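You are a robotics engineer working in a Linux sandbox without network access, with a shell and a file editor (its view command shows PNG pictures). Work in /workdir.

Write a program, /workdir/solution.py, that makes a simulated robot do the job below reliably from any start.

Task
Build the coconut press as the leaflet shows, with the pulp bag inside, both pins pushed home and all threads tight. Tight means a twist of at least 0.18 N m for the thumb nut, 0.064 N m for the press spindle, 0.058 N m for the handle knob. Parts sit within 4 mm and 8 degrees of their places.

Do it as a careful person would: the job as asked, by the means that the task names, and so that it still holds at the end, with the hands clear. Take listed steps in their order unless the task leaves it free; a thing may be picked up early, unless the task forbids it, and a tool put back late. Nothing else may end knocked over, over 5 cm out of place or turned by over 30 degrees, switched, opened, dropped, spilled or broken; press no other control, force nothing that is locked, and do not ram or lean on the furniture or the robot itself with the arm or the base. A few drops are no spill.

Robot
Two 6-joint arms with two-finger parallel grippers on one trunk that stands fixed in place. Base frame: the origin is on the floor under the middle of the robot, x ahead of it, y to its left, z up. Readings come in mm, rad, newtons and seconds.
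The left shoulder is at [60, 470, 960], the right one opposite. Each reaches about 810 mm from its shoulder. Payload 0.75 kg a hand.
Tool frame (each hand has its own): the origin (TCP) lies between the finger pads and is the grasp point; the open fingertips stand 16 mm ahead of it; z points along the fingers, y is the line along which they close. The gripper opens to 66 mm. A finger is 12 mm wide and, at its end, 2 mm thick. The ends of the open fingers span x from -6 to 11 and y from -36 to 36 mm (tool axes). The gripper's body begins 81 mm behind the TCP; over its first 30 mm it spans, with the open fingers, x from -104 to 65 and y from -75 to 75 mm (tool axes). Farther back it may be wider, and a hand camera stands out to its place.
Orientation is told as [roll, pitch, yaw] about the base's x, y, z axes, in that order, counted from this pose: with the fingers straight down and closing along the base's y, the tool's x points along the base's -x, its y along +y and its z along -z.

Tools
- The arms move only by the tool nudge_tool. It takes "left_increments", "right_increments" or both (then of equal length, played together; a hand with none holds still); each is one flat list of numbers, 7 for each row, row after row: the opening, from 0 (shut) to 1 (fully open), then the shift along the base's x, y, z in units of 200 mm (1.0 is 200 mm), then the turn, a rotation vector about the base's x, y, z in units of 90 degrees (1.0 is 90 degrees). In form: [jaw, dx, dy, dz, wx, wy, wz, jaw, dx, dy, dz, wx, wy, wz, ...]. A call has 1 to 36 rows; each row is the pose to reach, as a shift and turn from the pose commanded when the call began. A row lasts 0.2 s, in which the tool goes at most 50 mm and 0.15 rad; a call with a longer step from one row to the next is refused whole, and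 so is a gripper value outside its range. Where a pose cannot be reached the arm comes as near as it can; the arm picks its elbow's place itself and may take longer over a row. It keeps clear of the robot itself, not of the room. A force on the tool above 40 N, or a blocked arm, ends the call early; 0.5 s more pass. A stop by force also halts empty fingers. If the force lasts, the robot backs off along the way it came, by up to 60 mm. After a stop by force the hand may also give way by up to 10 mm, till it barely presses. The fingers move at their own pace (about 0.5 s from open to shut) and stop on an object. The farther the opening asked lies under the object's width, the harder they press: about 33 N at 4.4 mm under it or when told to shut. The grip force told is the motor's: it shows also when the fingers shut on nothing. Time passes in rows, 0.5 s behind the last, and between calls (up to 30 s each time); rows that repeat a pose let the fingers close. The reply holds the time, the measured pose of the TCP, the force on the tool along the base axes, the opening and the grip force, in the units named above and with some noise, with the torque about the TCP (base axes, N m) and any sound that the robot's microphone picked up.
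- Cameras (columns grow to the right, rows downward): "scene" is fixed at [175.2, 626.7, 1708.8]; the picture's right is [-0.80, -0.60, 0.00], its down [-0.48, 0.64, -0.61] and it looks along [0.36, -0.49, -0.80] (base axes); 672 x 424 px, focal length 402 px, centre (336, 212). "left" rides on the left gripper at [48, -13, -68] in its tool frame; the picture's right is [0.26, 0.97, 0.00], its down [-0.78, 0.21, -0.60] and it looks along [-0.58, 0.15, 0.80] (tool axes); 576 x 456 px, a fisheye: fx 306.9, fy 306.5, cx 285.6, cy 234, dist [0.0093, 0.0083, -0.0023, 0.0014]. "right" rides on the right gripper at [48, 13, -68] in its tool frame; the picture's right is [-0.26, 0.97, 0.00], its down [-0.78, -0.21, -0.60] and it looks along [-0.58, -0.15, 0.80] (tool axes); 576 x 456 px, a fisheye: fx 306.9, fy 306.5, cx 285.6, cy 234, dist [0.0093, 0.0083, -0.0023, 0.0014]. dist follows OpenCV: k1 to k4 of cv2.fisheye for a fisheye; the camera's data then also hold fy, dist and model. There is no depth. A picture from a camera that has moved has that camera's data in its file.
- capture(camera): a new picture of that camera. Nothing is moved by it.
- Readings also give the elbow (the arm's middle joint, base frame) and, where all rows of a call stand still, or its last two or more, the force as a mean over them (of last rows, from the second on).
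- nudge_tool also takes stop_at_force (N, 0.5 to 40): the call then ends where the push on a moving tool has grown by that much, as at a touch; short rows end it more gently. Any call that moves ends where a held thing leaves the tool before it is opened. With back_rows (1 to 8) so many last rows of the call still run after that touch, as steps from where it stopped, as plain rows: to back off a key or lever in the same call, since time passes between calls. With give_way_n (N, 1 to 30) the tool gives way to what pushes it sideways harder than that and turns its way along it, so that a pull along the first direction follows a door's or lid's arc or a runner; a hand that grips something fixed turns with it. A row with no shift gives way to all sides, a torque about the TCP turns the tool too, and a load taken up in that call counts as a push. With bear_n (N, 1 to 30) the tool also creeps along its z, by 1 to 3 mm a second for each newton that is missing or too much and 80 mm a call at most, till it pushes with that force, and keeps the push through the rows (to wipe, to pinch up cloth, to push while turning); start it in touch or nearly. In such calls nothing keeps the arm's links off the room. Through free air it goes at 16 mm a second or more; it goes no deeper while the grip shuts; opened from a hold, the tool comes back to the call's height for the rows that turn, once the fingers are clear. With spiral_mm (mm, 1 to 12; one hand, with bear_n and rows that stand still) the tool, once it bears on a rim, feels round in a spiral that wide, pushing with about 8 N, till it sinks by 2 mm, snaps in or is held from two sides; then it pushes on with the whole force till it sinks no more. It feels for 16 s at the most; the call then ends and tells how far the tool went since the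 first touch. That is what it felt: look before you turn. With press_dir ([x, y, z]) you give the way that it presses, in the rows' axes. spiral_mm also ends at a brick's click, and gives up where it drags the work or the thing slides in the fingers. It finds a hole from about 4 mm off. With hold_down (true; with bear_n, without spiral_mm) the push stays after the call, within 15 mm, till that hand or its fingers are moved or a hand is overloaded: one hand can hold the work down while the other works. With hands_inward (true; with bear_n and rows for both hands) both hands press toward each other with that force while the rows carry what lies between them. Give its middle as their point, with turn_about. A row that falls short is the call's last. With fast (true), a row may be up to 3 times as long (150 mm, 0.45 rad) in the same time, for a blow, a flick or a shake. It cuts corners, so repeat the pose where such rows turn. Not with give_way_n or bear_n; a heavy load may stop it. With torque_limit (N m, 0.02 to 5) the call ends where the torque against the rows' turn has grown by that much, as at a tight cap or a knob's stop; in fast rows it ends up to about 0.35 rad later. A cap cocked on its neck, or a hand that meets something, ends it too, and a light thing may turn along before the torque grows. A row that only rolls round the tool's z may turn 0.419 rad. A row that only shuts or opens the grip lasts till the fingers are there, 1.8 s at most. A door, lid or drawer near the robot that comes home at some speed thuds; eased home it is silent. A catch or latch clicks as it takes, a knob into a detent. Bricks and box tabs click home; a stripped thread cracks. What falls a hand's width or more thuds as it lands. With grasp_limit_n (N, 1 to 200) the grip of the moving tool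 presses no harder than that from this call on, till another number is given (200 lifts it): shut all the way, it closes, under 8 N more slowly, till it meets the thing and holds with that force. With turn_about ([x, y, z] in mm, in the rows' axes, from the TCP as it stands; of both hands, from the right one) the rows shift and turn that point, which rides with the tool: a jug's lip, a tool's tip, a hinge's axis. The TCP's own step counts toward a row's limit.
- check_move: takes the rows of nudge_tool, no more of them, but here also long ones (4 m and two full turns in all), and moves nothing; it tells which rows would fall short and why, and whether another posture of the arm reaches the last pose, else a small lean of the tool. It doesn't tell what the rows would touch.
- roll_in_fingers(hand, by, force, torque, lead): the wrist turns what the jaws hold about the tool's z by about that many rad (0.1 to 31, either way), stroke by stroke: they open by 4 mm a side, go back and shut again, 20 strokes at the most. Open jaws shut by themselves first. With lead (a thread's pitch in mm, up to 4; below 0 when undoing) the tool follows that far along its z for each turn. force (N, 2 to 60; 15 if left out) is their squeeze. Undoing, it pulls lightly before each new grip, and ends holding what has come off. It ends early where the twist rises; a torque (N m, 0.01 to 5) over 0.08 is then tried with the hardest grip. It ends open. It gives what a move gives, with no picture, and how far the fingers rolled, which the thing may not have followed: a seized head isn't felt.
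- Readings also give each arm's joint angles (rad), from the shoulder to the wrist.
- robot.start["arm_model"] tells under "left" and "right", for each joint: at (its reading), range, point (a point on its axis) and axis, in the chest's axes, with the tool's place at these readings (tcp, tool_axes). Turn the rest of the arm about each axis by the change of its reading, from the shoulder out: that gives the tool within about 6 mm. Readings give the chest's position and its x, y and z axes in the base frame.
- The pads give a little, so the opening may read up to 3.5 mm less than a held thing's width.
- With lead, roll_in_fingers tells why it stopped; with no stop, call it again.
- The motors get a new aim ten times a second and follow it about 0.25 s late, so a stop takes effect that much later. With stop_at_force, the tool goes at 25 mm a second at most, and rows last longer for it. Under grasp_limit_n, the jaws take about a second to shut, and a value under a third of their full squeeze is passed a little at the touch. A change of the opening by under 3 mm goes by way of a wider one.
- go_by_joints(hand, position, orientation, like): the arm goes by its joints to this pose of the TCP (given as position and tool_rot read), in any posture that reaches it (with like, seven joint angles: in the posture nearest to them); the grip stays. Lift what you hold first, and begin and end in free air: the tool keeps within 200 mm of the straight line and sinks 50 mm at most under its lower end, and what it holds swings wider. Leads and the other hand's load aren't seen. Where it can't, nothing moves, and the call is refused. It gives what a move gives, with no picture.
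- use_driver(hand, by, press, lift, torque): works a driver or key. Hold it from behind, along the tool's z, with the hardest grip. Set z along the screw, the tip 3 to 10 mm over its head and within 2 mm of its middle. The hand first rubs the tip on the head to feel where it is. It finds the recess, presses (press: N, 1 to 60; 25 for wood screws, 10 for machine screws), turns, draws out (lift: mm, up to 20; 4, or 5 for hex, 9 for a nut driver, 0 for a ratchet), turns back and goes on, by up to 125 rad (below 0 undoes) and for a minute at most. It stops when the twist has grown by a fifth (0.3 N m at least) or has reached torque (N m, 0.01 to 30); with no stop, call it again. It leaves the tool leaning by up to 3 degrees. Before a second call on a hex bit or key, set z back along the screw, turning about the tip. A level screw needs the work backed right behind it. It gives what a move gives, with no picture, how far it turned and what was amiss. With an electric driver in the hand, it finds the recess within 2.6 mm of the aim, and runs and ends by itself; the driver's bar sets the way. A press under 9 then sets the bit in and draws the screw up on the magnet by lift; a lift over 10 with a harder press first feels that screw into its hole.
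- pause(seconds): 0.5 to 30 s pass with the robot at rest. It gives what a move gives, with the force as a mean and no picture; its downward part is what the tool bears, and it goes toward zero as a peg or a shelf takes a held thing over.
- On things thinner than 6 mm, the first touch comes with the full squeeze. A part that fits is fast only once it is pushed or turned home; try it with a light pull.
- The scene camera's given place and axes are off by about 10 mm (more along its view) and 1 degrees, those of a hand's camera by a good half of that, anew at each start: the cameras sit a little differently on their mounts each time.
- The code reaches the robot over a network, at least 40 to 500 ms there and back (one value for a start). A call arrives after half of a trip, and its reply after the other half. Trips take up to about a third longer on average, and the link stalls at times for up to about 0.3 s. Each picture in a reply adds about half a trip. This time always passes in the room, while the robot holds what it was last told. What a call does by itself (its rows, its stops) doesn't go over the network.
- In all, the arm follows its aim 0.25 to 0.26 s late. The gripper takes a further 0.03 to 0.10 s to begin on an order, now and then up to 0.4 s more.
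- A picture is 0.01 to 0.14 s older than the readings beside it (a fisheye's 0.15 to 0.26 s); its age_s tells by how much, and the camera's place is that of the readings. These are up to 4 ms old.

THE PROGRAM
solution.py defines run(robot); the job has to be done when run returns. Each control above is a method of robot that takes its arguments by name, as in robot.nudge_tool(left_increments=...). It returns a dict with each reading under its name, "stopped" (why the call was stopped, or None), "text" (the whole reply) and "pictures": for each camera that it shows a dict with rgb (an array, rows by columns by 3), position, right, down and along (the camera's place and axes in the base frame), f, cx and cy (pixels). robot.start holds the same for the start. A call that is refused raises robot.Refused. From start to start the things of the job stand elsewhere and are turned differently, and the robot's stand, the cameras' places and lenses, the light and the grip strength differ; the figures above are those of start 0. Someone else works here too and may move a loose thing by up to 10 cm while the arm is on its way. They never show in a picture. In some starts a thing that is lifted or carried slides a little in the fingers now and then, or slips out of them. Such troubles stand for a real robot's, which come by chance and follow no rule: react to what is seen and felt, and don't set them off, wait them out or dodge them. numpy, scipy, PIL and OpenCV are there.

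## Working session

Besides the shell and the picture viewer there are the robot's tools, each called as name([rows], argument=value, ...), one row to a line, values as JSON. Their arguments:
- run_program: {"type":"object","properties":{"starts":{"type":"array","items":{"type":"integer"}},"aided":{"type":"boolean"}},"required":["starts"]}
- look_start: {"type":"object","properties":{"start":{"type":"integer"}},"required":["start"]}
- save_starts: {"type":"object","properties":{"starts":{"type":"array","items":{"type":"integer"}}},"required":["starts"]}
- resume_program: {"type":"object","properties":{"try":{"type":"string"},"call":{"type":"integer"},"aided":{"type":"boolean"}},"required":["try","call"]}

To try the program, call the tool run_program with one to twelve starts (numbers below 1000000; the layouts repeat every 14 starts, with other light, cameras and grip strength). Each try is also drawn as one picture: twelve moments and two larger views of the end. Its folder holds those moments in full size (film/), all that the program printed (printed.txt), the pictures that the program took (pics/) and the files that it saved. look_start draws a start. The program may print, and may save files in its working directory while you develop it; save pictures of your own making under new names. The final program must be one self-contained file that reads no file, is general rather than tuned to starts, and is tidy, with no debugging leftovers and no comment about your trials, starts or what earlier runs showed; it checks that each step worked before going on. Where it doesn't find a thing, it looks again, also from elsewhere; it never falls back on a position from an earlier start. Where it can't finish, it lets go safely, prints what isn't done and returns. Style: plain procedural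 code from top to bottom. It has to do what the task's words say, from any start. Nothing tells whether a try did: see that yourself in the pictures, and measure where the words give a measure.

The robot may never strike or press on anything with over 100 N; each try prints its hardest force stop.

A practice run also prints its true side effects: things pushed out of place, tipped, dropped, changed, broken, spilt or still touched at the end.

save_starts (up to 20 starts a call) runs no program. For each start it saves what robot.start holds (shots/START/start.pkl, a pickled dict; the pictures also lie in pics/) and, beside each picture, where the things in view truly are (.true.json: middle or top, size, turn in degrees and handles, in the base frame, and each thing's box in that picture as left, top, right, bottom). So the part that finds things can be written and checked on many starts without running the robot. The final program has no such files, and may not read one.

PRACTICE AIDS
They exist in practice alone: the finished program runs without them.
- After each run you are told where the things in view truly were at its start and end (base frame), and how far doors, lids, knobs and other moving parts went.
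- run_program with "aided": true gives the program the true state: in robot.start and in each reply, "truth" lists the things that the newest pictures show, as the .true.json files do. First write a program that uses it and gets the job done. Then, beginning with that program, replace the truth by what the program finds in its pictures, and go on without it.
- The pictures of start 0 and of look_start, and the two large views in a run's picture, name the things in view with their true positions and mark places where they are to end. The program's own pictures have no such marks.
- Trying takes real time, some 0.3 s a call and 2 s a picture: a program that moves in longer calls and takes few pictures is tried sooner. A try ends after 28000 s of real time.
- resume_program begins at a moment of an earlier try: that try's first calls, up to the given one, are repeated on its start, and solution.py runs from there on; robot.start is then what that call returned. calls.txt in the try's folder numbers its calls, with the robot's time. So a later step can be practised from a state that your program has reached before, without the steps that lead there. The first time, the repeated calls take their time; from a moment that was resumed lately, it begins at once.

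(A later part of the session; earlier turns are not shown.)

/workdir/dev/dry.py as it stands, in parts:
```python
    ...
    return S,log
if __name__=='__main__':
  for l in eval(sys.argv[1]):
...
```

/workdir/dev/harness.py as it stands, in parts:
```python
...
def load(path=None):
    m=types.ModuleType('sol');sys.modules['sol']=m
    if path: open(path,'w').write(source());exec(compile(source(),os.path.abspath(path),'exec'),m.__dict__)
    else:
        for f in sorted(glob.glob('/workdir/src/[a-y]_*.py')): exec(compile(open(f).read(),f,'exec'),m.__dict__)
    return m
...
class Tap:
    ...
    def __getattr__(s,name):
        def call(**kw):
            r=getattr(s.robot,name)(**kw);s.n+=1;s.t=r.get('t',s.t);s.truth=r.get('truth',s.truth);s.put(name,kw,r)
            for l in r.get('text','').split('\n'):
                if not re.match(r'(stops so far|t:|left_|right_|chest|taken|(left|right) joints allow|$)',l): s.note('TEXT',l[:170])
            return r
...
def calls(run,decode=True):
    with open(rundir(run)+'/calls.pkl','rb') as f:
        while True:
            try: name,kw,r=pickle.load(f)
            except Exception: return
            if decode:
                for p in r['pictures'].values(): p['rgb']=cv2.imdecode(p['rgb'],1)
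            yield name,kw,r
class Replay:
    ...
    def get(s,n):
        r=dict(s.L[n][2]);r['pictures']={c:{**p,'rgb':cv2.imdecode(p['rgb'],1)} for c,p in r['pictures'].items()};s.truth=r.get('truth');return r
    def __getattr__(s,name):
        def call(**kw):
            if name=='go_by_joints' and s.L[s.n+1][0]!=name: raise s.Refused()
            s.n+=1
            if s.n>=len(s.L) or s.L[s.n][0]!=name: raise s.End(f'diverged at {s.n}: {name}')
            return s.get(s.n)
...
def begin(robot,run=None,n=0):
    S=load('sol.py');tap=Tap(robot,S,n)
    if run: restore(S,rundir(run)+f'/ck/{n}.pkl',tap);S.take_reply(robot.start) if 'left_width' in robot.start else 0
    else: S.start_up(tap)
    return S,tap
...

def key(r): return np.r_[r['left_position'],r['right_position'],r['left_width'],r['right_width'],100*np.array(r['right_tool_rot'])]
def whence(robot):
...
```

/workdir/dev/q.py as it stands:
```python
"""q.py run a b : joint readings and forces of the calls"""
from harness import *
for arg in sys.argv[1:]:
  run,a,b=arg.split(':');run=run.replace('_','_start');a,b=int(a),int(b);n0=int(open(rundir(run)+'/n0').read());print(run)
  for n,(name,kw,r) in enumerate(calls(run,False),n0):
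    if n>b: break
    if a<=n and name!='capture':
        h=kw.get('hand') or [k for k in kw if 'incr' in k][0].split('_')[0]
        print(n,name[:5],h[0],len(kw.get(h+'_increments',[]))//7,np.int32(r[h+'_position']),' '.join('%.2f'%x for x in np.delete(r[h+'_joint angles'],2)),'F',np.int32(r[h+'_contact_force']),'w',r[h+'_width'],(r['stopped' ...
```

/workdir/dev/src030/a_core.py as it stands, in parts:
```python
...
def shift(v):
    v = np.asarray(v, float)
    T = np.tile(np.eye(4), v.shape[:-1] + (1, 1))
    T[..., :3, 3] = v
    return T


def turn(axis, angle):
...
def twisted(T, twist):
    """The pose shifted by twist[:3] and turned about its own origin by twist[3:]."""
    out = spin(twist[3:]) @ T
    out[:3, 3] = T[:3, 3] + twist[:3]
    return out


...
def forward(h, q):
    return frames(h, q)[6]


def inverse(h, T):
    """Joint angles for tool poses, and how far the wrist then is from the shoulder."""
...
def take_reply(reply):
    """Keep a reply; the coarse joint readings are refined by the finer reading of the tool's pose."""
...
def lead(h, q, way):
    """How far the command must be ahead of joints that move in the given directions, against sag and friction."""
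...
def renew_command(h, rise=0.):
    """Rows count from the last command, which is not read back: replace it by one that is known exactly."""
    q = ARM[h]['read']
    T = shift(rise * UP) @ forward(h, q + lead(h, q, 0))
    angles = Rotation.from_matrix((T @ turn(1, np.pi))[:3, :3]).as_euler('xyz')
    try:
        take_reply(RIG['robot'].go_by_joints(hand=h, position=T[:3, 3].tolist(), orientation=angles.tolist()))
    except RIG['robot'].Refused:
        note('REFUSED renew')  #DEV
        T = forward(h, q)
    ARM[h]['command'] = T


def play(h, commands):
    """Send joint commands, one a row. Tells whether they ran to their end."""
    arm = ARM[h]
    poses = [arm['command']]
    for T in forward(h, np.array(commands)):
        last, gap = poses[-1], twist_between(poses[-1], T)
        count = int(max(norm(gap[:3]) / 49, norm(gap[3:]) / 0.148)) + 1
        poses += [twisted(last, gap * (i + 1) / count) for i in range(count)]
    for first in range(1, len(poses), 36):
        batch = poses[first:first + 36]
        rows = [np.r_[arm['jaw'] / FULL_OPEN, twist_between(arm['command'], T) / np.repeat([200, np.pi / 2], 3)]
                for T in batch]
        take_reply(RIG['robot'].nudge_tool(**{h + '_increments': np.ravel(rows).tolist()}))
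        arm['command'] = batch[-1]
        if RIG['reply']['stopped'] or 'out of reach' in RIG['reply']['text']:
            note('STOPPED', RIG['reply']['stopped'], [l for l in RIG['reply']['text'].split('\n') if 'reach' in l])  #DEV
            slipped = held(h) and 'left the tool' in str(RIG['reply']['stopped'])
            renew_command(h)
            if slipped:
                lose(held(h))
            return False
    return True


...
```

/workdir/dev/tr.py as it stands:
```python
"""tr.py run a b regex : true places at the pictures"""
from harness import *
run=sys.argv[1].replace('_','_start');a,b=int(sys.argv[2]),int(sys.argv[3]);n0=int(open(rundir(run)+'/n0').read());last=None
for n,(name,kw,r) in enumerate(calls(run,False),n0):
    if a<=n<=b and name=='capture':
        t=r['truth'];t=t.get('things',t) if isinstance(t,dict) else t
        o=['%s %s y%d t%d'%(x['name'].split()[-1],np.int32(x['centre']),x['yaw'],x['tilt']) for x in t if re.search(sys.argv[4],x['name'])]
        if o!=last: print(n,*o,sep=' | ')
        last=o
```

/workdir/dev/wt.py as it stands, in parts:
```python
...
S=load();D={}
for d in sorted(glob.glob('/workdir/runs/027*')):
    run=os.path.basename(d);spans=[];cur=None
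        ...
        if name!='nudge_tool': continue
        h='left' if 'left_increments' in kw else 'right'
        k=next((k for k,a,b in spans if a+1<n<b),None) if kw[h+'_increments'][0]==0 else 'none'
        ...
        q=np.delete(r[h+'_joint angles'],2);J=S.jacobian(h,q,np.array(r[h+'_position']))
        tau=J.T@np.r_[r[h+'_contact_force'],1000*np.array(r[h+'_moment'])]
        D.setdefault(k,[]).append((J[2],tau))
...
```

```bash
cd /workdir/dev; cat > tx.py <<'E'
from harness import *
run,a,b=sys.argv[1].split(':');
for n,(name,kw,r) in enumerate(calls(run.replace('_','_start'),False)):
    if n>int(b): break
    if n>=int(a):
        h=[h for h in('left','right') if h+'_increments' in kw or kw.get('hand')==h or kw.get('camera')==h][0]
        print(n,name[:6],h[0],len(kw.get(h+'_increments',[]))//7,'p',np.array(r.get(h+'_position',0)),'F',np.array(r.get(h+'_contact_force',0)),'w',r.get(h+'_width'),*[l[:int(sys.argv[2]) if len(sys.argv)>2 else 400] for l in r.get('text','').split('\n') if not re.match(r'(stops so far|t:|left_|right_|chest|taken|(left|right) joints allow|$)',l)])
E
python tx.py 030_45:165:176; ./L 030_45 162 176; ./L 030_45 306 316 trim;  python tx.py 030_48:166:176
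```

```text
165 captur l 0 p 0 F 0 w None
166 nudge_ l 7 p [463.9  94.5 806.8] F [ 7.4 -7.2 -0.6] w 42.5
167 captur l 0 p 0 F 0 w None
168 nudge_ l 8 p [463.   93.  788.1] F [-0.5  0.7 -3. ] w 42.5
169 nudge_ l 2 p [463.2  93.1 788.2] F [ 4.1 -4.4 -0.7] w 29.9
170 nudge_ l 10 p [440.5 109.9 788.6] F [ 22.  -20.3  -0.4] w 30.6
171 nudge_ l 2 p [440.5 109.7 788.5] F [ 5.4 -5.6  0.5] w 46.4 left hand out of reach, approached as far as the arm can: row 1 (row 1: the arm can't take that pose from this posture; short by 0.0 mm and 0.052 rad)
172 nudge_ l 8 p [441.3 109.3 805.4] F [10.8 -9.1 -1.8] w 46.4
173 nudge_ l 2 p [441.3 110.5 805.3] F [ 0.3 -0.7 -2.4] w 51.5
174 nudge_ l 7 p [440.3 112.8 831.3] F [10.  -7.4 -1. ] w 51.5
175 nudge_ l 25 p [393.1  63.7 917.8] F [-2.8  2.5 -4.2] w 51.5
176 captur l 0 p 0 F 0 w None
162 saw base 0.29 chi 1 [-0.6 -0.8 -0.] [-0. 0. 0.2]
162 saw base 0.30 chi 2 [-0.3 -2.1 0.] [0. -0. 0.]
162 saw base 0.31 chi 13 [-5.2 -12.1 0.1] [-0. 0. -2.2]
162 search base [(0.65, 425, 0, 740), (0.13, 418, 81, 739), (0.26, 496, -4, 744), (0.15, 435, -71, 743)]
162 LOCATE base 0.65 [425.4 0.9 740.7] 1.00
162 saw base 0.84 chi 0 [-0.1 -0.5 -0.1] [0. -0. -0.1]
162 saw base 0.65 chi 4 [-0.7 0.6 0.8] [0. 0.1 0.1]
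162 saw base 0.81 chi 1 [-0.1 0.2 0.3] [-0. 0. 0.1]
162 saw base 0.77 chi 2 [0.4 -0.5 0.2] [-0. 0. 0.1]
165 saw base 0.76 chi 1 [-0.5 0.2 0.2] [-0. 0.1 -0.]
165 saw base 0.83 chi 0 [0.1 0.1 0.2] [-0. -0. 0.1]
167 saw base 0.71 chi 0 [-0.2 -0.1 0.3] [-0. -0. -0.]
167 saw base 0.77 chi 1 [-0.1 -0.2 0.6] [-0. -0. -0.]
167 saw base 0.78 chi 1 [-0. -0.2 0.7] [-0.1 -0.1 0.]
167 saw base 0.76 chi 0 [0. -0. 0.3] [-0. -0. 0.]
168 trim [0.6 0.2 1.8] [-0. 0. 0.]
169 drag [-19.6 13. 0.6]
170 drag [3.1 -3.2 0.1]
170 drag [3.1 -3.2 0.1]
170 drag [3.1 -3.2 0.1]
170 drag [3.1 -3.2 0.1]
171 TEXT left hand out of reach, approached as far as the arm can: row 1 (row 1: the arm can't take that pose from this posture; short by 0.0 mm and 0.052 rad)
176 saw base 0.29 chi 1 [0.3 0.9 -0.2] [0. -0. -0.]
176 saw base 0.32 chi 5 [-1. 3. -0.1] [0. -0. -0.4]
176 saw base 0.44 chi 9 [-4.5 10.7 -0.3] [0. -0. 1.2]
306 trim [1.3 3.7 -0.7] [-28.5 0. -20.1]
307 trim [-0.5 -1. 2.3] [-10.4 0. 11.5]
308 trim [0.9 -1.1 2.7] [-0. 0. 0.]
309 trim [1.3 -1.5 2.3] [-0. 0. 0.]
310 trim [1.6 -1.7 2.3] [0. 0. 0.]
311 trim [1.2 -2. 2.4] [-0. 0. 0.]
312 trim [1.4 -2.3 2.4] [-0. 0. 0.]
313 trim [1.3 -2.3 2.3] [0. 0. 0.]
314 trim [2. -1.9 1.6] [0. 0. -0.]
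315 trim [1.8 -1.5 1.7] [-0. 0. 0.]
166 nudge_ l 3 p [528.5  11.8 789.9] F [  8.8 -11.1  -2.6] w 43.2
167 nudge_ l 2 p [529.1  14.1 789.6] F [ 6.4 -8.6  0.5] w 29.9
168 nudge_ l 15 p [507.4   3.4 790.2] F [ 32.2 -17.5   0.3] w 30.2
169 nudge_ l 13 p [505.    1.8 790.6] F [-1.  27.6 -0.1] w 31.0
170 nudge_ l 13 p [502.5  -0.6 790.8] F [-2.7 32.8  2.9] w 31.0 left hand out of reach, approached as far as the arm can: row 9 (row 9: joint 2 at its end (1 is at the shoulder); short by 7.0 mm and 0.0 rad)
171 go_by_ l 0 p [502.4   0.4 791.4] F [ 11.4 -17.9   1.9] w 31.0 stopped (left hand): the force on the tool passed its limit at 40 N (the readings are from after the stop); the commanded pose is now the measured one
172 nudge_ l 13 p [501.9   0.5 791.3] F [5.6 7.9 0.3] w 31.0 left hand out of reach, approached as far as the arm can: row 5 (row 5: joint 2 at its end (1 is at the shoulder); short by 7.0 mm and 0.0 rad)
173 go_by_ l 0 p [502.    0.7 791.6] F [-17.5  28.9  -4.4] w 31.0
174 nudge_ l 14 p [502.    0.3 791.2] F [11.9 -5.8  3.2] w 31.0 left hand out of reach, approached as far as the arm can: row 5 (row 5: joint 2 at its end (1 is at the shoulder); short by 7.0 mm and 0.0 rad)
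175 go_by_ l 0 p [501.9   0.7 791.5] F [-16.2  28.   -3.7] w 31.0
176 nudge_ l 2 p [502.1   0.6 794. ] F [-11.7  16.8  -0.6] w 46.1
```

```bash
cd /workdir/dev; python tx.py 030_51:845:858 700; ./L 030_51 840 856 | cut -c1-120;  python q.py 030_51:848:856
```

```text
845 nudge_ l 17 p [506.1  52.6 958.3] F [ 0.7 -1.  -0.3] w 26.4
846 nudge_ l 2 p [506.2  52.7 958.4] F [-7.6  3.9 -1.8] w 35.4
847 nudge_ l 8 p [505.9  57.8 976.8] F [ 8.6 -6.3  0.7] w 35.4
848 nudge_ l 2 p [505.8  58.1 976.7] F [-3.5  1.4 -2.6] w 40.4
849 nudge_ l 7 p [ 505.1   65.5 1004. ] F [ 1.4 -0.5 -1.1] w 40.4
850 captur l 0 p 0 F 0 w None
851 nudge_ l 28 p [482.2  47.  955.4] F [-1.4  1.3 -2.9] w 40.3 stopped in row 25 (left hand): the force on the tool passed its limit at 40 N (the readings are from after the stop); the commanded pose is now the measured one
852 go_by_ l 0 p [483.3  45.5 957.9] F [ 10.2 -12.1   2.6] w 40.5
853 nudge_ l 9 p [479.3  44.5 959.5] F [-9.  12.2 -5.4] w 40.4 stopped in row 7 (left hand): the force on the tool passed its limit at 40 N (the readings are from after the stop); the commanded pose is now the measured one
854 go_by_ l 0 p [479.8  44.6 957.6] F [ 10.7 -16.5   5. ] w 40.4
855 nudge_ l 7 p [478.8  44.3 949.4] F [ 10.4 -16.9   2.7] w 40.3 stopped in row 5 (left hand): the force on the tool passed its limit at 40 N (the readings are from after the stop); the commanded pose is now the measured one
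856 go_by_ l 0 p [478.7  43.9 961.6] F [-11.2  16.8  -2.8] w 40.4
857 nudge_ l 7 p [478.3  44.3 953.6] F [  7.9 -12.    0.1] w 40.3 stopped in row 5 (left hand): the force on the tool passed its limit at 40 N (the readings are from after the stop); the commanded pose is now the measured one
858 go_by_ l 0 p [477.7  44.4 962.2] F [-2.9  2.9  1.1] w 40.4
840 trim [0.3 -0. 3.] [-0. 0. 0.]
841 trim [0.5 -0.9 0.5] [-0. -0. 0.]
842 trim [-0.1 -0.2 0.8] [-0. 0. -0.]
842 lined [0.1 0.2 -0.8 -0. 0. -0.1]
843 slide [-0.1 0.6 2.8] 3.72
844 slide [0.5 -1. -1.] -4
845 started [0.4 -1. -1.] 9 0.08
850 saw bar 1.00 chi 1 [-0.6 0.3 0.5] [-0. 0. 0.1]
850 saw nut 1 0.81 chi 1 [-1.4 0.9 -0.4] [0.1 0.1 0.]
850 PLACED nut 1 0.31 6.06 0.32
850 CHECKPOINT screw nut 1 cpu 124.43
850 STROKE left 35.00 135.00
851 TEXT stopped in row 25 (left hand): the force on the tool passed its limit at 40 N (the readings are from after the 
851 STOPPED stopped in row 25 (left hand): the force on the tool passed its limit at 40 N (the readings are from after t
853 TEXT stopped in row 7 (left hand): the force on the tool passed its limit at 40 N (the readings are from after the s
853 STOPPED stopped in row 7 (left hand): the force on the tool passed its limit at 40 N (the readings are from after th
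855 TEXT stopped in row 5 (left hand): the force on the tool passed its limit at 40 N (the readings are from after the s
855 STOPPED stopped in row 5 (left hand): the force on the tool passed its limit at 40 N (the readings are from after th
030_start51
848 nudge l 2 [505  58 976] 0.57 0.64 1.05 0.63 1.10 -1.21 F [-3  1 -2] w 40.4 
849 nudge l 7 [ 505   65 1004] 0.56 0.60 1.02 0.61 1.15 -1.18 F [ 1  0 -1] w 40.4 
851 nudge l 28 [482  47 955] 0.93 1.00 0.36 -0.45 1.70 1.04 F [-1  1 -2] w 40.3 stopped in row 25 
852 go_by l 0 [483  45 957] 0.93 0.99 0.36 -0.46 1.68 1.05 F [ 10 -12   2] w 40.5 
853 nudge l 9 [479  44 959] 0.96 1.02 0.34 -0.54 1.71 1.23 F [-9 12 -5] w 40.4 stopped in row 7 (
854 go_by l 0 [479  44 957] 0.96 1.02 0.33 -0.54 1.71 1.23 F [ 10 -16   5] w 40.4 
855 nudge l 7 [478  44 949] 0.97 1.03 0.35 -0.55 1.71 1.27 F [ 10 -16   2] w 40.3 stopped in row 5 (
856 go_by l 0 [478  43 961] 0.97 1.00 0.37 -0.55 1.70 1.28 F [-11  16  -2] w 40.4 
```

```bash
cd /workdir/dev; ./L 030_55 240 269 "slide|lined|wiggled|grip|saw col|PLAN|meet|FAILED" | tail -32 | cut -c1-100; python tr.py 030_55 250 269 "column|base" | tail -8; python tx.py 030_55:258:268 100
```

```text
240 saw column 1 0.92 chi 0 [-0.3 1.7 0.3] [0.9 0.2 -0.1]
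240 saw column 1 1.00 chi 0 [0.1 2.2 0.1] [0.9 -0.1 0.1]
242 saw column 1 1.00 chi 0 [-0. 0.1 0.] [0.1 -0. 0.1]
244 saw column 1 1.00 chi 0 [-0. 0. -0.] [0. 0. 0.1]
252 lined [-0.3 -0.2 0.8 -0.1 -0.1 0.3]
253 slide [-0.8 -1.5 39.4] 35.74
254 slide [-1.5 -5.2 38.9] 32.37
255 wiggled [-1.4 -1.2 39.1]
256 slide [-1.9 -3.6 38.9] 32.12
257 saw column 1 0.44 chi 6 [0. 11. 0.3] [5. 0. 0.1]
257 saw column 1 0.72 chi 2 [-0.1 10.3 -0.2] [3.2 0.1 0.1]
258 wiggled [0.7 3. 29.6]
259 slide [0.9 2.9 21.4] 22.57
260 slide [-1.6 3. 12.] 14.40
261 slide [-2.3 3.6 4.3] 4.99
262 slide [-3.1 3.7 0.8] -2.65
267 saw column 1 0.43 chi 2 [-0.9 -0.9 0.1] [0.6 -1.1 0.]
267 saw column 1 0.46 chi 1 [-1.7 -1.8 0.1] [0.3 -0.7 0.]
269 saw column 1 0.37 chi 2 [1. 0.8 1.4] [-0.5 0.8 -0.1]
269 saw column 1 0.41 chi 5 [-6. 4.8 -0.4] [-1.3 -1.9 0.1]
269 FAILED the column 1 is not seen where it was put
257 | base [393 -63 775] y0 t0 | column [490 -29 889] y0 t5 | column [ 526 -412  839] y-90 t0
267 | base [393 -63 775] y0 t0 | column [492 -79 792] y1 t66 | column [ 526 -412  839] y-90 t0
258 nudge_ r 34 p [490.5 -47.2 896.3] F [-9.1 -6.7 -5.5] w 13.5
259 nudge_ r 7 p [490.  -46.9 888.1] F [-9.2 -7.4 -6.4] w 13.5
260 nudge_ r 7 p [492.2 -47.2 878.6] F [ 9.7  7.2 -0.3] w 13.5
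261 nudge_ r 8 p [493.1 -47.7 871. ] F [10.   6.  -0.9] w 13.5
262 nudge_ r 8 p [493.6 -47.9 867.5] F [-15.4 -14.1  -2.1] w 13.5
263 nudge_ r 2 p [494.9 -46.  867.9] F [10.4  5.9  0.8] w 22.6
264 nudge_ r 8 p [493.2 -52.8 883.7] F [7.2 5.4 0.1] w 22.6
265 nudge_ r 2 p [493.6 -53.6 883.5] F [ 0.8  0.3 -2.1] w 30.4
266 nudge_ r 7 p [494.2 -57.1 910.8] F [11.4  8.2  1.9] w 30.4
267 captur r 0 p 0 F 0 w None
268 nudge_ r 28 p [ 455.1 -102.9  916.4] F [5.2 5.2 0.4] w 30.4
```

```bash
cd /workdir/dev; for s in 39 42 48; do ./L 030_$s 0 400 "DRAG|drag \[|LOCATE base|STOPP" | cut -c1-70 | uniq | tr '\n' ';'; echo; python tr.py 030_$s 97 800 "base" | awk '{k=$4 $5 $6 $7 $8 $9; if(k!=p) printf "%s; ", $0; p=k}' | sed 's/ | base//g; s/  */ /g'; echo; done
```

```text
97 DRAG [611.6 29.] [432.8 1.] -13.17 4.83;104 drag [-64.8 -19.3 0.];105 drag [-12.3 -17.8 -1.2];106 drag [-9.5 -8.2 -0.9];107 drag [-5.8 -4.7 -1.1];108 drag [-3. -2.2 -1.1];122 LOCATE base 0.65 [560. 25. 741.5] 1.00;132 drag [-57.7 -16.9 0.3];133 drag [-13.7 -13.3 -0.9];134 drag [-9. -6. -0.9];135 drag [-3.4 -2.3 -1.2];149 LOCATE base 0.68 [512.3 23. 741.4] 1.00;156 drag [-53.6 -16.3 0.4];157 drag [-16.4 -12.4 -0.7];158 drag [-13.1 -7.3 -0.8];159 drag [-6.7 -4. -1.2];160 drag [-4.5 -1.8 -1.3];174 LOCATE base 0.16 [468.6 23.6 734.4] 1.00;234 LOCATE base 0.68 [469.5 20. 741.4] 1.00;241 drag [-33.6 -26. 0.6];242 drag [-17.8 -24.1 -0.9];243 STOPPED stopped in row 12 (left hand): the force on the tool passe;244 drag [-19. -23. -0.8];245 STOPPED stopped in row 12 (left hand): the force on the tool passe;246 drag [-20.3 -22.3 -0.9];247 STOPPED None ['left hand out of reach, approached as far as the ar;248 drag [-14.6 -17.9 -1.6];249 STOPPED None ['left hand out of reach, approached as far as the ar;264 LOCATE base 0.71 [451.2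 9.7 741.3] 1.00;279 LOCATE base 0.64 [450.9 9.7 741.2] 1.00;279 DRAG [450.2 10.4] [450.2 10.4] -13.17 12.27;
97 [603 29 775] y-13 t0; 114 [552 25 775] y-4 t0; 141 [504 22 775] y3 t0; 166 [461 20 775] y10 t0; 256 [441 10 776] y13 t1; 328 [442 10 775] y13 t0; 337 [441 10 776] y13 t1; 518 [442 10 776] y13 t1; 524 [441 10 776] y13 t1; 616 [442 10 775] y13 t0; 625 [441 10 776] y13 t1; 
88 DRAG [611.9 32.6] [461.8 -2.8] 6.82 -2.18;164 DRAG [612.4 33.8] [462.2 -2.7] 6.82 -2.18;172 drag [-60.4 -8.8 0.];173 STOPPED stopped in row 8 (left hand): the force on the tool passed;174 drag [-46.1 -14.4 -0.4];175 drag [-7.9 -11.7 -1.];176 drag [-6. -1.1 -0.6];177 drag [7. -4.5 -1.4];191 LOCATE base 0.21 [550. 37.7 739.8] 1.00;251 LOCATE base 0.71 [549.2 38. 741.] 1.00;261 drag [-69.9 -14.7 0.6];262 STOPPED stopped in row 12 (left hand): the force on the tool passe;263 drag [-42.6 -19.1 -0.1];264 drag [-10.8 -9.9 -0.7];265 drag [-8.3 -4.5 -0.3];266 drag [1.6 -1.2 -0.9];281 LOCATE base 0.15 [481.6 36.5 734.5] 1.00;341 LOCATE base 0.70 [482.2 35.3 741.1] 1.00;
102 [609 31 775] y7 t0; 183 [546 37 775] y11 t0; 272 [479 34 775] y17 t0; 
86 DRAG [482.5 -18.3] [390.6 -36.6] -2.90 -2.90;138 drag [-54. -10.7 -0.];139 drag [-14.4 -10.8 -0.4];140 drag [-10.2 -4.7 -0.6];141 drag [-6.9 -3.6 -0.4];142 drag [-1.7 0. -0.5];157 LOCATE base 0.67 [437.8 -17.1 741.6] 1.00;167 drag [-43.6 -31.3 0.8];168 drag [-22.2 -20.5 0.];169 drag [-19.7 -18.8 -0.5];170 STOPPED None ['left hand out of reach, approached as far as the ar;171 drag [-17.2 -17. -1.4];172 STOPPED None ['left hand out of reach, approached as far as the ar;173 drag [-16.8 -17.4 -1.5];174 STOPPED None ['left hand out of reach, approached as far as the ar;190 LOCATE base 0.70 [411.9 -31.5 741.] 1.00;197 drag [-16.6 -18.6 0.8];198 STOPPED stopped in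 row 4 (right hand): the force on the tool passe;199 drag [-15.5 -16.5 0.7];200 STOPPED stopped in row 4 (right hand): the force on the tool passe;201 drag [-13.8 -13.2 0.9];202 STOPPED stopped in row 4 (right hand): the force on the tool passe;203 drag [-11.9 -9.8 0.8];204 STOPPED stopped in row 4 (right hand): the force on the tool passe;205 drag [-9.6 -6.1 0.7];206 STOPPED stopped in row 3 (right hand): the force on the tool passe;221 LOCATE base 0.68 [402.4 -42. 740.7] 1.00;339 STOPPED stopped in row 6 (right hand): the force on the tool passe;
99 [484 -22 775] y-3 t0; 149 [440 -20 775] y4 t0; 182 [414 -35 775] y5 t0; 213 [404 -46 775] y2 t0; 
```

```bash
cd /workdir/dev; python cen.py 030 "dict(dish=(0,33),barrel=(0,33),bag=(0,33),disc=(0,33),cup=(0,-63),sieve=(0,-63),pan=(0,19.2))" 2>&1 | cut -c1-260; ./L 030_42 1155 1708 "stroke|STROKE|FAILED|LOCATE" | awk '{printf "%s; ", $0}' | sed 's/stroke //g' | cut -c1-2500
```

```text
36 cup0.6(-0,1) | siev0.8(-1,-0) | pan0.7(-0,-0) | dish0.5 pan(-2,1)(-1,0) | barr1.9(-1,-1) | bag0.7(-1,0) | disc1.5(-1,0) | bar
39 cup1.9(-0,0) | siev2.3 cup(1,-1)(2,-2) | pan0.2(-1,-1) | dish1.7 pan(-2,1)(-1,1) | barr2.1(-2,0) | bag1.3 dish(1,1) barr(2,1)(5,-0) | disc1.1(1,2) | bar
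42 cup1.0(0,-1) | siev1.3(0,-1) | pan1.7(-1,-1) | dish0.8(-0,1) | barr1.0(-1,-0) | bag1.4 barr(-1,-1)(1,1) | disc2.6 barr(0,1)(1,2) | bar
43 cup0.7(0,1) | siev0.8(1,1) | pan0.3(-0,1) | dish0.7(1,0) | barr0.8(-1,0) | bag0.5(0,0) | disc0.2(0,1)
44 cup1.1(1,-1) | siev1.6(2,-0) | pan1.2(0,-0) | dish1.3(1,-0) | barr1.2(1,-0) | bag1.6(0,1) | disc0.9(0,0) | bar
46 cup1.8(-1,-1) | siev0.6(-0,-1) | pan0.7 cup(1,-1)(-0,-1) | dish0.9(-0,-1) | barr0.8(-0,-1) | bag1.8(-0,-3) | disc2.5 bag(1,-1)(-1,-3) | bar
48 cup1.8(-0,-0) | siev2.4 cup(1,1)(1,3) | pan0.3(-0,-1) | dish1.0(-1,-1) | barr0.3 dish(-2,0)(-1,0) | bag2.9 pan(1,1) dish(1,3) barr(1,3)(-2,1) | disc0.2 dish(0,-1) barr(-1,-1) bag(-3,-2)(-1,0) | bar
51 cup0.8(0,-0) | siev2.0(-2,-0) | pan2.3(-1,-0) | dish1.9(-1,0) | barr1.3 dish(1,-1)(-1,0) | bag1.5(-0,0) | disc1.2(-1,0) | bar
52 cup1.8(0,-0) | siev1.2(2,0) | pan1.6(1,-1) | dish2.7(2,-2) | barr2.9(3,-2) | bag1.0(1,-2) | disc1.3 barr(0,-1)(1,-1) | bar
54 cup1.0(-0,1) | siev1.6(-1,2) | pan0.3(-0,-0) | dish0.5(-2,1) | barr0.5(-3,1) | bag1.0 barr(-1,0)(1,1) | disc1.4 barr(-3,0) bag(0,0)(-3,1) | bar
1155 STROKE left 30.00 105.00; 1183 [563.9 94.5 190.] 6.46 105.00 35.94; 1192 [564.6 94.3 190.1] 6.61 105.00 34.11; 1207 [564.2 94.6 189.9] 6.41 105.00 32.27; 1222 [564.2 94.7 189.9] 6.35 105.00 30.44; 1233 [564.3 94.7 190.] 6.45 105.00 28.61; 1239 [564.3 94.4 189.7] 6.16 105.00 26.78; 1254 [564.2 94.5 189.4] 5.89 105.00 24.94; 1269 [564.2 94.5 189.1] 5.57 105.00 23.11; 1284 [564.5 93.9 189.] 5.42 105.00 21.28; 1299 [564.3 94.4 189.] 5.42 105.00 19.45; 1314 [564.2 94.8 188.9] 5.36 105.00 17.61; 1329 [564.6 94.2 188.9] 5.33 105.00 15.78; 1343 [564.6 94.1 188.5] 4.93 105.00 13.95; 1358 [564.5 94.7 188.4] 4.86 105.00 12.12; 1373 [564.5 94.6 188.2] 4.68 105.00 10.28; 1388 [564.2 94.2 188.3] 4.80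 105.00 8.45; 1397 [564. 94.4 187.9] 4.38 105.00 6.62; 1412 [564.3 94.5 187.5] 3.99 105.00 4.79; 1425 [564.5 95.1 187.5] 3.93 105.00 2.95; 1440 [564.2 94.4 187.2] 3.67 105.00 1.12; 1449 [564.2 94.4 186.9] 3.31 88.29 -0.71; 1473 [564.2 94.1 186.6] 3.00 104.63 -2.25; 1497 [564. 94. 186.] 2.40 105.00 -4.08; 1520 [564.3 94.8 185.6] 2.07 105.00 -5.91; 1542 [564.7 94.5 185.2] 1.66 105.00 -7.74; 1566 [564.3 94.1 184.8] 1.24 105.00 -9.58; 1590 [564.7 94.2 184.8] 1.26 105.00 -11.41; 1613 [564.4 94.3 184.4] 0.81 105.00 -13.24; 1629 [564.3 94. 184.] 0.47 105.00 -15.07; 1648 [564.1 93.8 183.7] 0.12 105.00 -16.91; 1673 [563.9 93.9 183.3] -0.29 68.92 -18.74; 1686 [563.9 94.1 183.1] -0.50 25.21 -19.94; 1703 [563.7 93.8 183.1] -0.46 26.36 -20.38; 
```

```bash
cd /workdir/dev; ./L 030_43 634 660 "DRAW|PLAN|LOCATE" | head -8; python tr.py 030_43 634 650 "cross" | uniq -f2 | head; python v.py 030_43:637,645 z=1 c=2
```

```text
634 DRAW bar 43.70 41.50 1.33 [-94.3 0. 18.] [6.5 -24.1 0.]
649 LOCATE bar 0.77 [691.4 -171.6 741.3] 1.00
649 PLAN bar inf pick
649 PLAN bar inf pick
649 PLAN bar inf pick
651 PLAN bar inf pick
651 PLAN bar inf pick
651 PLAN bar inf pick
634 | bar [ 680 -151  754] y-86 t24
643 | bar [ 685 -167  749] y-86 t0
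```

View /workdir/pics/a.png

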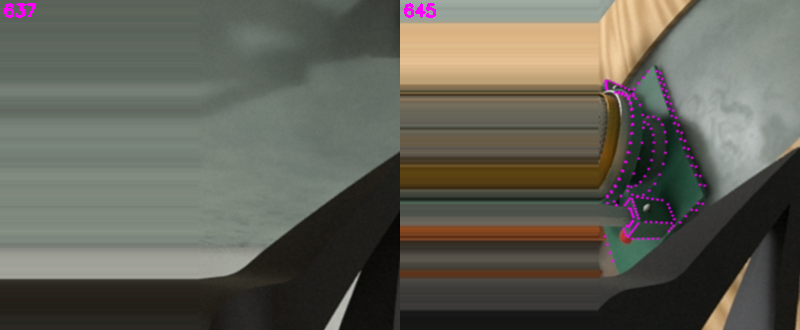

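```bash
cd /workdir/dev; ./L 030_42 1130 1183 "lined|slide|wiggled|started|step|saw nut" | cut -c1-80 | tr '\n' ';'; echo; ./L 030_42 1183 1330 "step" | cut -c1-70| tr '\n' ';'; echo; ./L 030_39 1020 1081 "lined|slide|wiggled|started|grip" | cut -c1-60 | tr '\n' ';'; python tr.py 030_39 1020 1081 "nut|washer" | tail -12 | cut -c1-200
```

```text
1130 saw nut 1 0.59 chi 1 [0.1 -0.1 0.5] [0.2 0.3 -0.];1130 saw nut 1 0.61 chi 0 [0.1 -0.1 0.6] [0.2 0.2 -0.];1130 saw nut 1 0.76 chi 1 [-0.4 0.3 -2.9] [-0.2 -0.3 0.];1132 saw nut 1 0.83 chi 0 [-0.1 -0. -0.] [0. 0.2 -0.];1132 saw nut 1 0.85 chi 0 [0. 0. -0.1] [0. 0.2 -0.];1132 saw nut 1 0.83 chi 0 [-0. 0. 0.] [0. 0. -0.];1134 saw nut 1 0.81 chi 0 [-0. -0. 0.] [-0.1 -0. 0.];1136 saw nut 1 0.83 chi 0 [0. 0. 0.] [0. -0. -0.];1145 lined [0.5 -0.5 1.1 -0.2 -0.1 0.5];1146 slide [-1.3 -0.3 8.3] 5.65;1147 slide [-2.1 0.6 6.8] 1.26;1148 wiggled [0.6 1.3 -0.7];1149 slide [-0.5 0.5 -0.6] -4;1150 started [-0. 1.6 -1.3] 8 -0.00;1155 saw nut 1 0.77 chi 0 [0.2 0.4 -0.] [-0.4 0.1 0.];1158 saw nut 1 0.86 chi 0 [-0.3 1. -0.2] [-0.6 0.4 -0.];1160 saw nut 1 0.91 chi 1 [0.1 -0.1 0.6] [0.1 -0.3 0.];1183 step 1.83 0.04 [0.7 -1.5 9.5] 0.35 0.00;
1183 step 1.83 0.04 [0.7 -1.5 9.5] 0.35 0.00;1192 step 1.83 0.01 [-0.8 -1.4 1.] -0.05 27.30;1207 step 1.83 -0.10 [0.9 -1.7 8.7] 0.22 0.00;1222 step 1.83 0.01 [0.8 -1.9 8.5] 0.42 0.00;1233 step 1.83 0.12 [-0.3 -2.1 4.] 0.28 26.00;1239 step 1.83 0.02 [0.1 -1.5 1.1] 0.33 26.50;1254 step 1.83 0.02 [0.1 -2.7 9.4] 0.25 26.00;1269 step 1.83 0.05 [-0.1 -0.4 10.3] 0.02 0.00;1284 step 1.83 0.02 [-0.9 -1.2 3.5] 0.40 26.20;1299 step 1.83 0.04 [0.3 -1.5 12.4] 0.28 0.00;1314 step 1.83 0.01 [0.8 -2.1 9.1] 0.44 0.00;1329 step 1.83 -0.02 [-0.9 -1. 10.1] 0.25 0.00;
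1030 lined [0.2 0. 0.6 0.1 -0.2 -0.2];1031 slide [1. 0.5 8.2] 5.13;1032 slide [1.3 1. 8.2] 1.20;1033 wiggled [-0.3 0.2 8.3];1034 slide [0.8 0.8 8.3] 1.26;1036 wiggled [-0.7 0. 8.3];1037 slide [1. 0.8 8.3] 1.28;1038 wiggled [-0.4 0.6 8.5];1039 slide [0.5 0.7 8.7] 1.53;1040 wiggled [-0. 0.6 8.7];1041 slide [0.7 1.1 8.5] 1.66;1060 lined [0.7 -0.1 0.6 0.3 0.4 -0.2];1063 lined [0.4 0.3 0.1 0. -0.1 -0.];1064 slide [0.7 1.2 8.1] 4.61;1065 slide [0.9 1.7 8.1] 1.08;1066 wiggled [-0.3 -0.1 10.1];1067 slide [0.7 0.2 8.1] 3.09;1069 wiggled [1.1 -0.7 8.];1070 slide [1.2 1.3 8.2] 1.00;1071 wiggled [-0.2 0.4 8.1];1072 slide [1. 0.9 8.6] 1.11;1073 wiggled [-0.9 0. 0.2];1074 slide [-0.3 0.1 -0.5] -4;1075 started [0.1 0.8 -0.4] 5 -0.02;1021 | washer [524  67 920] y-44 t2 | nut [524  65 966] y-14 t2
1023 | washer [524  67 920] y-44 t2 | nut [527  67 957] y-14 t5
1025 | washer [524  67 920] y-44 t2 | nut [524  68 951] y-14 t5
1035 | washer [525  67 920] y-44 t2 | nut [526  69 948] y-14 t6
1044 | washer [524  66 920] y-44 t2 | nut [526  69 966] y-14 t6
1047 | washer [524  66 920] y-44 t2 | washer [338  24 917] y55 t2
1068 | washer [523  66 920] y-44 t2 | washer [338  24 917] y55 t2
1080 | washer [523  66 920] y-44 t2 | washer [337  24 917] y56 t2
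```

```bash
cd /workdir/dev; cat > cm.py <<'E'
from harness import *
from scipy.spatial.transform import Rotation
def track(run):
    S=load();cmd={}
    S.FILTER.update(x=np.zeros(36))
    for h in S.HANDS: S.ARM[h]=dict(learnt=np.zeros((2,6)))
    for n,(name,kw,r) in enumerate(calls(run.replace('_','_start'),False)):
        if 'left_width' not in r or n==0: continue
        old={h:S.ARM[h].get('read') for h in S.HANDS};S.take_reply(r)
        if name=='go_by_joints':
            h=kw['hand'];T=S.shift(kw['position'])@S.turn(1,np.pi);T[:3,:3]=Rotation.from_euler('xyz',kw['orientation']).as_matrix()@T[:3,:3];cmd[h]=T;rows=[T]
        elif name=='nudge_tool':
            h='left' if 'left_increments' in kw else 'right';R=np.reshape(kw[h+'_increments'],(-1,7))
            rows=[S.twisted(cmd[h],x[1:]*np.repeat([200,np.pi/2],3)) for x in R];cmd[h]=rows[-1]
        else: continue
        yield S,n,h,name,S.inverse(h,np.array(rows))[0],old[h],S.ARM[h]['read'],r
if __name__=='__main__':
  for arg in sys.argv[1:]:
    run,a,b=arg.split(':')
    for S,n,h,name,Q,old,q,r in track(run):
        if n>int(b): break
        if n>=int(a): print(n,h[0],len(Q),'q',np.int32(q*100),'dq',np.int32((q-old)*1e3),'push',np.int32(1e3*(Q[max(len(Q)-2,0)]-q-S.lead(h,q,0))),'rest',np.int32(1e3*(Q[-1]-q-S.lead(h,q,0))),'fr',np.int32(1e3*(S.lead(h,q,1)-S.lead(h,q,0)))[1],r[h+'_width'])
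E
python cm.py 030_42:1160:1192 | sed 's/\[ */[/g; s/  */ /g'; ./L 030_42 1160 1192 trim | cut -d']' -f1 | tr '\n' ';'; python cm.py 030_45:300:308 | sed 's/\[ */[/g; s/  */ /g'
```

```text
1161 l 7 q [78 89 59 -45 138 102] dq [-4 -2 32 -9 -38 12] push [-3 -33 33 -4 -19 11] rest [0 -13 26 -3 -16 9] fr 22 40.1
1162 l 3 q [78 90 57 -44 138 102] dq [0 11 -23 0 0 0] push [0 0 34 -4 -15 8] rest [0 -15 27 -4 -15 8] fr 22 40.1
1163 l 3 q [78 90 54 -44 139 101] dq [0 1 -32 0 9 -3] push [0 -31 70 -4 -25 12] rest [0 -12 48 -4 -25 12] fr 22 40.1
1164 l 3 q [78 90 52 -45 139 102] dq [2 0 -16 -1 -3 5] push [0 -32 77 -2 -21 6] rest [-3 -8 42 -2 -21 6] fr 22 40.1
1165 l 3 q [78 89 54 -45 138 102] dq [0 -17 23 0 -11 2] push [-5 -23 62 -1 -10 4] rest [-1 7 14 -1 -10 4] fr 22 40.1
1166 l 3 q [78 89 55 -45 139 102] dq [0 6 5 0 7 2] push [-6 -9 77 -1 -18 2] rest [-1 -9 29 -1 -18 2] fr 22 40.1
1167 l 3 q [78 89 53 -45 139 102] dq [0 0 -14 0 4 0] push [-6 -10 81 -2 -23 3] rest [-1 -10 40 -2 -23 3] fr 22 40.1
1168 l 3 q [78 89 56 -45 138 102] dq [0 0 23 0 -11 1] push [-6 -9 57 -2 -11 1] rest [0 -9 8 -2 -11 1] fr 22 40.1
1169 l 3 q [78 89 59 -45 137 103] dq [0 -2 35 -3 -5 3] push [-6 -26 35 0 -6 -1] rest [0 -5 -10 0 -6 -1] fr 22 40.1
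1170 l 3 q [78 89 60 -45 138 103] dq [1 0 4 0 0 -1] push [0 -31 40 1 -7 0] rest [-2 -7 6 1 -7 0] fr 22 40.1
1171 l 3 q [78 89 58 -45 138 102] dq [0 -3 -12 4 7 -2] push [-1 -31 54 -3 -14 2] rest [-1 -4 20 -3 -14 2] fr 22 40.1
1172 l 3 q [78 89 60 -45 137 102] dq [0 0 13 -1 -13 0] push [-4 14 8 -1 0 2] rest [-1 -3 -4 -1 0 2] fr 22 40.1
1173 l 3 q [78 89 60 -45 137 103] dq [0 0 5 -2 2 2] push [-5 -24 20 0 -2 0] rest [0 -7 6 0 -2 0] fr 22 40.1
1174 l 3 q [78 89 58 -45 138 102] dq [0 0 -19 1 13 -2] push [0 -27 39 0 -15 2] rest [0 -7 27 0 -15 2] fr 22 40.1
1175 l 3 q [78 91 55 -44 139 102] dq [0 24 -28 4 2 -7] push [0 -4 53 -4 -18 10] rest [0 -26 37 -4 -18 10] fr 22 40.1
1176 l 3 q [77 91 56 -44 138 102] dq [-4 0 0 0 -6 4] push [-1 -44 51 -4 -11 6] rest [3 -14 20 -4 -11 6] fr 22 40.1
1177 l 3 q [77 90 57 -44 138 102] dq [0 -13 11 0 -3 2] push [4 -41 50 -4 -8 3] rest [0 -2 13 -4 -8 3] fr 22 40.1
1178 l 3 q [78 90 54 -44 140 101] dq [2 0 -30 0 20 -8] push [2 -50 88 -4 -28 12] rest [-2 -11 52 -4 -28 12] fr 22 40.1
1179 l 3 q [78 90 53 -45 139 102] dq [0 0 -6 -2 -11 4] push [-1 -10 75 -1 -17 7] rest [-1 -10 32 -1 -17 7] fr 22 40.1
1180 l 3 q [78 90 55 -44 138 102] dq [4 -2 17 2 -2 3] push [0 -50 72 -3 -14 3] rest [-4 -7 17 -3 -14 3] fr 22 40.1
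1181 l 3 q [78 87 58 -45 137 102] dq [-4 -24 28 0 -10 0] push [-3 -31 48 -3 -4 3] rest [1 15 0 -3 -4 3] fr 22 40.1
1182 l 2 q [78 88 56 -45 138 102] dq [0 8 -16 0 7 0] push [1 7 15 -2 -11 2] rest [1 7 15 -2 -11 2] fr 22 0.0
1183 l 17 q [50 91 54 45 142 -111] dq [-277 26 -17 906 36 -2144] push [-6 17 23 2 -10 -18] rest [-2 -3 31 1 -14 -14] fr 22 0.0
1184 l 2 q [50 90 54 45 141 -111] dq [-1 -3 -1 1 -5 -1] push [0 0 33 0 -8 -13] rest [0 0 33 0 -8 -13] fr 22 39.9
1185 l 17 q [78 90 57 -45 140 101] dq [283 -3 25 -912 -9 2135] push [2 3 34 -5 -20 14] rest [0 -16 42 -3 -24 11] fr 22 39.9
1187 l 3 q [78 90 56 -45 139 102] dq [0 4 -6 0 -7 2] push [1 5 25 -2 -17 8] rest [-1 -13 25 -2 -17 8] fr 22 39.9
1188 l 3 q [78 90 56 -45 138 102] dq [0 0 -2 0 -9 3] push [-1 -8 24 -2 -7 5] rest [-1 -8 11 -2 -7 5] fr 22 39.9
1189 l 3 q [78 90 58 -45 138 102] dq [0 -5 20 0 -6 2] push [-1 -22 20 -3 0 2] rest [-1 -3 -2 -3 0 2] fr 22 39.9
1190 l 3 q [78 89 59 -45 138 102] dq [0 -2 9 0 3 -1] push [-1 -26 22 -3 -3 3] rest [-1 -6 2 -3 -3 3] fr 22 39.9
1191 l 2 q [78 89 59 -45 138 102] dq [0 0 -1 0 0 0] push [0 -6 3 -3 -4 3] rest [0 -6 3 -3 -4 3] fr 22 27.3
1192 l 17 q [50 92 53 45 142 -111] dq [-278 27 -51 907 40 -2144] push [-8 8 16 6 -11 -12] rest [-4 -12 25 4 -15 -9] fr 22 27.3
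1161 trim [-0.4 0.2 -2.3;1162 trim [-2.9 2.6 -3.6;1163 trim [-5.1 4.5 -13.5;1164 trim [-6.4 7.6 -19.5;1165 trim [-5.6 7. -22.9;1166 trim [-4.1 5.4 -16.3;1167 trim [-4.9 6. -20.4;1168 trim [-4.4 5. -13.;1169 trim [-2.1 1.3 -2.7;1170 trim [-1. 1.4 -1.4;1171 trim [-0.8 2.2 -7.2;1172 trim [-1.5 2.5 -3.6;1173 trim [-1.1 1.1 -2.2;1174 trim [-1.4 1.2 -7.9;1175 trim [-3.5 4.2 -2.4;1176 trim [-6.2 2.6 -2.5;1177 trim [-5.1 2.5 -7.1;1178 trim [-4.6 3.9 -16.4;1179 trim [-7.1 5.8 -19.;1180 trim [-3.8 6.9 -14.;1186 trim [-0.2 -0.5 -5.;1187 trim [-1.6 1.5 -4.4;1188 trim [-3.2 3.2 -6.3;1189 trim [-1.9 2.1 -3.;1190 trim [-0.5 0.6 -0.8;301 l 12 q [48 39 173 110 83 147] dq [-260 65 234 89 -258 -370] push [1 16 -10 -29 5 -17] rest [3 -3 -19 -31 7 -13] fr 18 13.9
303 l 6 q [48 41 173 112 81 143] dq [2 21 -1 20 -17 -38] push [3 13 -16 -37 8 -8] rest [2 -6 -7 -35 10 -4] fr 18 13.9
305 l 6 q [48 42 174 113 81 142] dq [-2 9 5 9 -3 -10] push [2 12 -8 -37 10 -13] rest [3 -7 -9 -35 8 -9] fr 18 13.9
307 l 3 q [48 42 174 111 81 140] dq [0 0 1 -22 -2 -23] push [6 -22 -9 -40 10 -5] rest [4 -4 -9 -40 10 -5] fr 18 13.9
308 l 3 q [48 42 174 110 81 140] dq [2 -1 2 -4 -2 7] push [4 -24 -14 -46 12 -1] rest [0 -3 -6 -46 12 -1] fr 18 13.9
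```

```bash
cd /workdir/dev; cat > cm2.py <<'E'
from cm import *
from multiprocessing import Pool
def f(run):
    out=[]
    for S,n,h,name,Q,old,q,r in track(run):
        if name!='nudge_tool' or r['stopped']: continue
        res=Q[-1]-q-S.lead(h,q,0);far=S.inverse(h,S.forward(h,q))[1]
        out.append(np.r_[n,h=='left',len(Q),far,q,res,S.inverse(h,S.forward(h,Q[-1]))[1]])
    return np.array(out)
if __name__=='__main__':
    runs=[os.path.basename(d).replace('start','') for d in sorted(glob.glob('/workdir/runs/030*')+glob.glob('/workdir/runs/027*'))]
    D=dict(zip(runs,Pool(6).map(f,runs)));pickle.dump(D,open('cm.pkl','wb'))
    bins=[0,500,540,560,570,580,585,590,594,598,610]
    for run,A in D.items():
        o=[]
        for h in(1,0):
          o.append('L' if h else '| R')
          for a,b in zip(bins,bins[1:]):
            m=(A[:,3]>a)&(A[:,3]<=b)&(A[:,1]==h)&(A[:,2]>2)
            o.append('%3.0f/%-2.0f'%(1e3*np.median(A[m,12]),1e3*A[m,12].std()) if m.sum()>2 else '   .  ')
        print(run,*o)
E
nproc; python cm2.py
```

```text
2
027_28 L  -2/3    1/4   -1/5    1/6     .      .      .      .      .      .   | R  -0/4    0/5   -4/7    0/7     .      .      .      .      .      .  
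027_29 L  -0/3   -1/4    2/4   -8/6   -3/5     .      .      .      .      .   | R   0/3    2/4    6/4     .    -2/2     .      .      .      .      .  
027_30 L   0/4    0/6   -3/7   -4/5     .      .      .      .      .      .   | R  -1/3   -1/5   -1/5    1/8     .     1/5     .      .      .      .  
027_31 L  -0/3    1/4    0/5   -2/4   -2/5    6/4    8/10   8/8   12/8   19/29 | R  -1/3   -1/3    0/5   -1/4   -2/3   -3/5   -1/5    0/5   -6/6     .  
027_32 L  -2/4   -2/3   -1/6  -11/8   -0/8     .      .      .      .      .   | R  -0/4   -0/5   -3/6    3/4   -1/8     .      .      .      .      .  
027_33 L   0/3    0/4   -3/6    0/6    8/7  -10/9    3/11  -5/19    .      .   | R  -2/3   -3/3   -4/4   -7/5   -7/7  -14/6   -8/6  -12/12    .      .  
027_34 L   2/3    0/5    2/6    2/6    8/5     .      .      .      .      .   | R  -0/3   -1/4   -3/5   -2/8    1/6     .      .      .      .      .  
027_35 L  -4/3   -7/6   -6/8  -10/4   -8/6     .      .      .      .      .   | R  -1/4   -2/4    0/5   -3/8   -0/4     .      .      .      .      .  
027_37 L  -1/3   -1/5   -0/5   -2/7     .      .      .      .      .      .   | R  -1/3   -2/3    2/4    3/4   -8/6   -3/8     .      .      .      .  
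027_38 L   1/3    0/4   -1/3   -5/6   -2/4     .      .      .      .      .   | R  -2/4   -1/230  -2/5   -5/5     .      .      .      .      .      .  
027_40 L  -1/5   -1/5   -0/8  -12/9  -16/8   -2/9   12/14    .      .      .   | R  -0/4    1/5    2/7    2/8    2/11  -1/22  -0/12  -3/10   3/13 -14/43
027_41 L   0/3   -2/5   -1/4    0/5     .      .      .      .      .      .   | R  -1/4   -0/3   -1/4    1/9    8/9    4/6    2/8    7/11   9/4     .  
030_36 L   0/4    3/4    3/5    2/5     .      .      .      .      .      .   | R  -1/3   -1/4   -3/5   -3/6    0/6    0/6     .    -6/7    0/10  10/21
030_39 L   1/3   -1/3    1/3   -4/5    1/4   -4/4   -8/6   -1/7     .   -22/119 | R   0/3   -0/4    1/4   -0/4    0/4   -3/1     .    -4/4    8/5     .  
030_42 L   1/4    1/5    3/6    5/7    6/9    5/7  -13/14   5/12  21/14  52/14 | R  -3/6   -2/6   -2/6   -4/7    1/5   -2/8     .      .      .      .  
030_43 L   2/3    1/3   -2/3     .     2/8     .      .      .      .      .   | R  -1/3   -2/4   -1/3   -3/3    1/8     .      .      .      .      .  
030_44 L  -0/2   -0/4   -3/4   -3/8    4/2     .      .      .      .      .   | R  -0/3   -1/4    1/3   -3/5   -2/5    1/6    2/7     .    24/4     .  
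030_45 L  -8/5    1/11   1/5    5/4     .      .      .      .      .      .   | R  -2/4   -2/7   -1/5     .   -12/7    1/5     .      .      .      .  
030_46 L   1/3    1/5    3/4   -1/3    2/4     .      .      .      .      .   | R   1/3    0/4   -1/4    4/3    1/5   -0/4   -2/3     .      .      .  
030_48 L   1/6   -1/6   -2/6    5/8    3/8   -5/12   5/11   1/5    1/21 -190/110 | R  -0/4   -1/6    1/6    4/6   -3/8    2/10    .   -12/12   3/12  14/12
030_51 L  -1/4   -2/5   -3/6   -3/10  -4/46   1/34   2/14   7/19  -9/12 -38/54 | R   1/4    0/5   -2/5   -1/6    4/10   1/11  13/4   19/7     .      .  
030_52 L  -2/4   -2/4   -2/5   -2/6   -3/7  -15/7     .      .      .      .   | R   0/3   -1/6   -1/6   -3/7     .      .      .      .      .      .  
030_54 L   1/4   -0/6    2/5    3/3   -1/12    .      .      .      .      .   | R  -1/4   -2/5   -5/6   -8/11  -2/3   -6/4     .      .      .      .  
030_55 L   1/5   -1/6    4/7   -4/7    2/10    .      .      .      .      .   | R   0/4    1/6   -0/5   -1/5    1/7     .      .      .      .      .  
```

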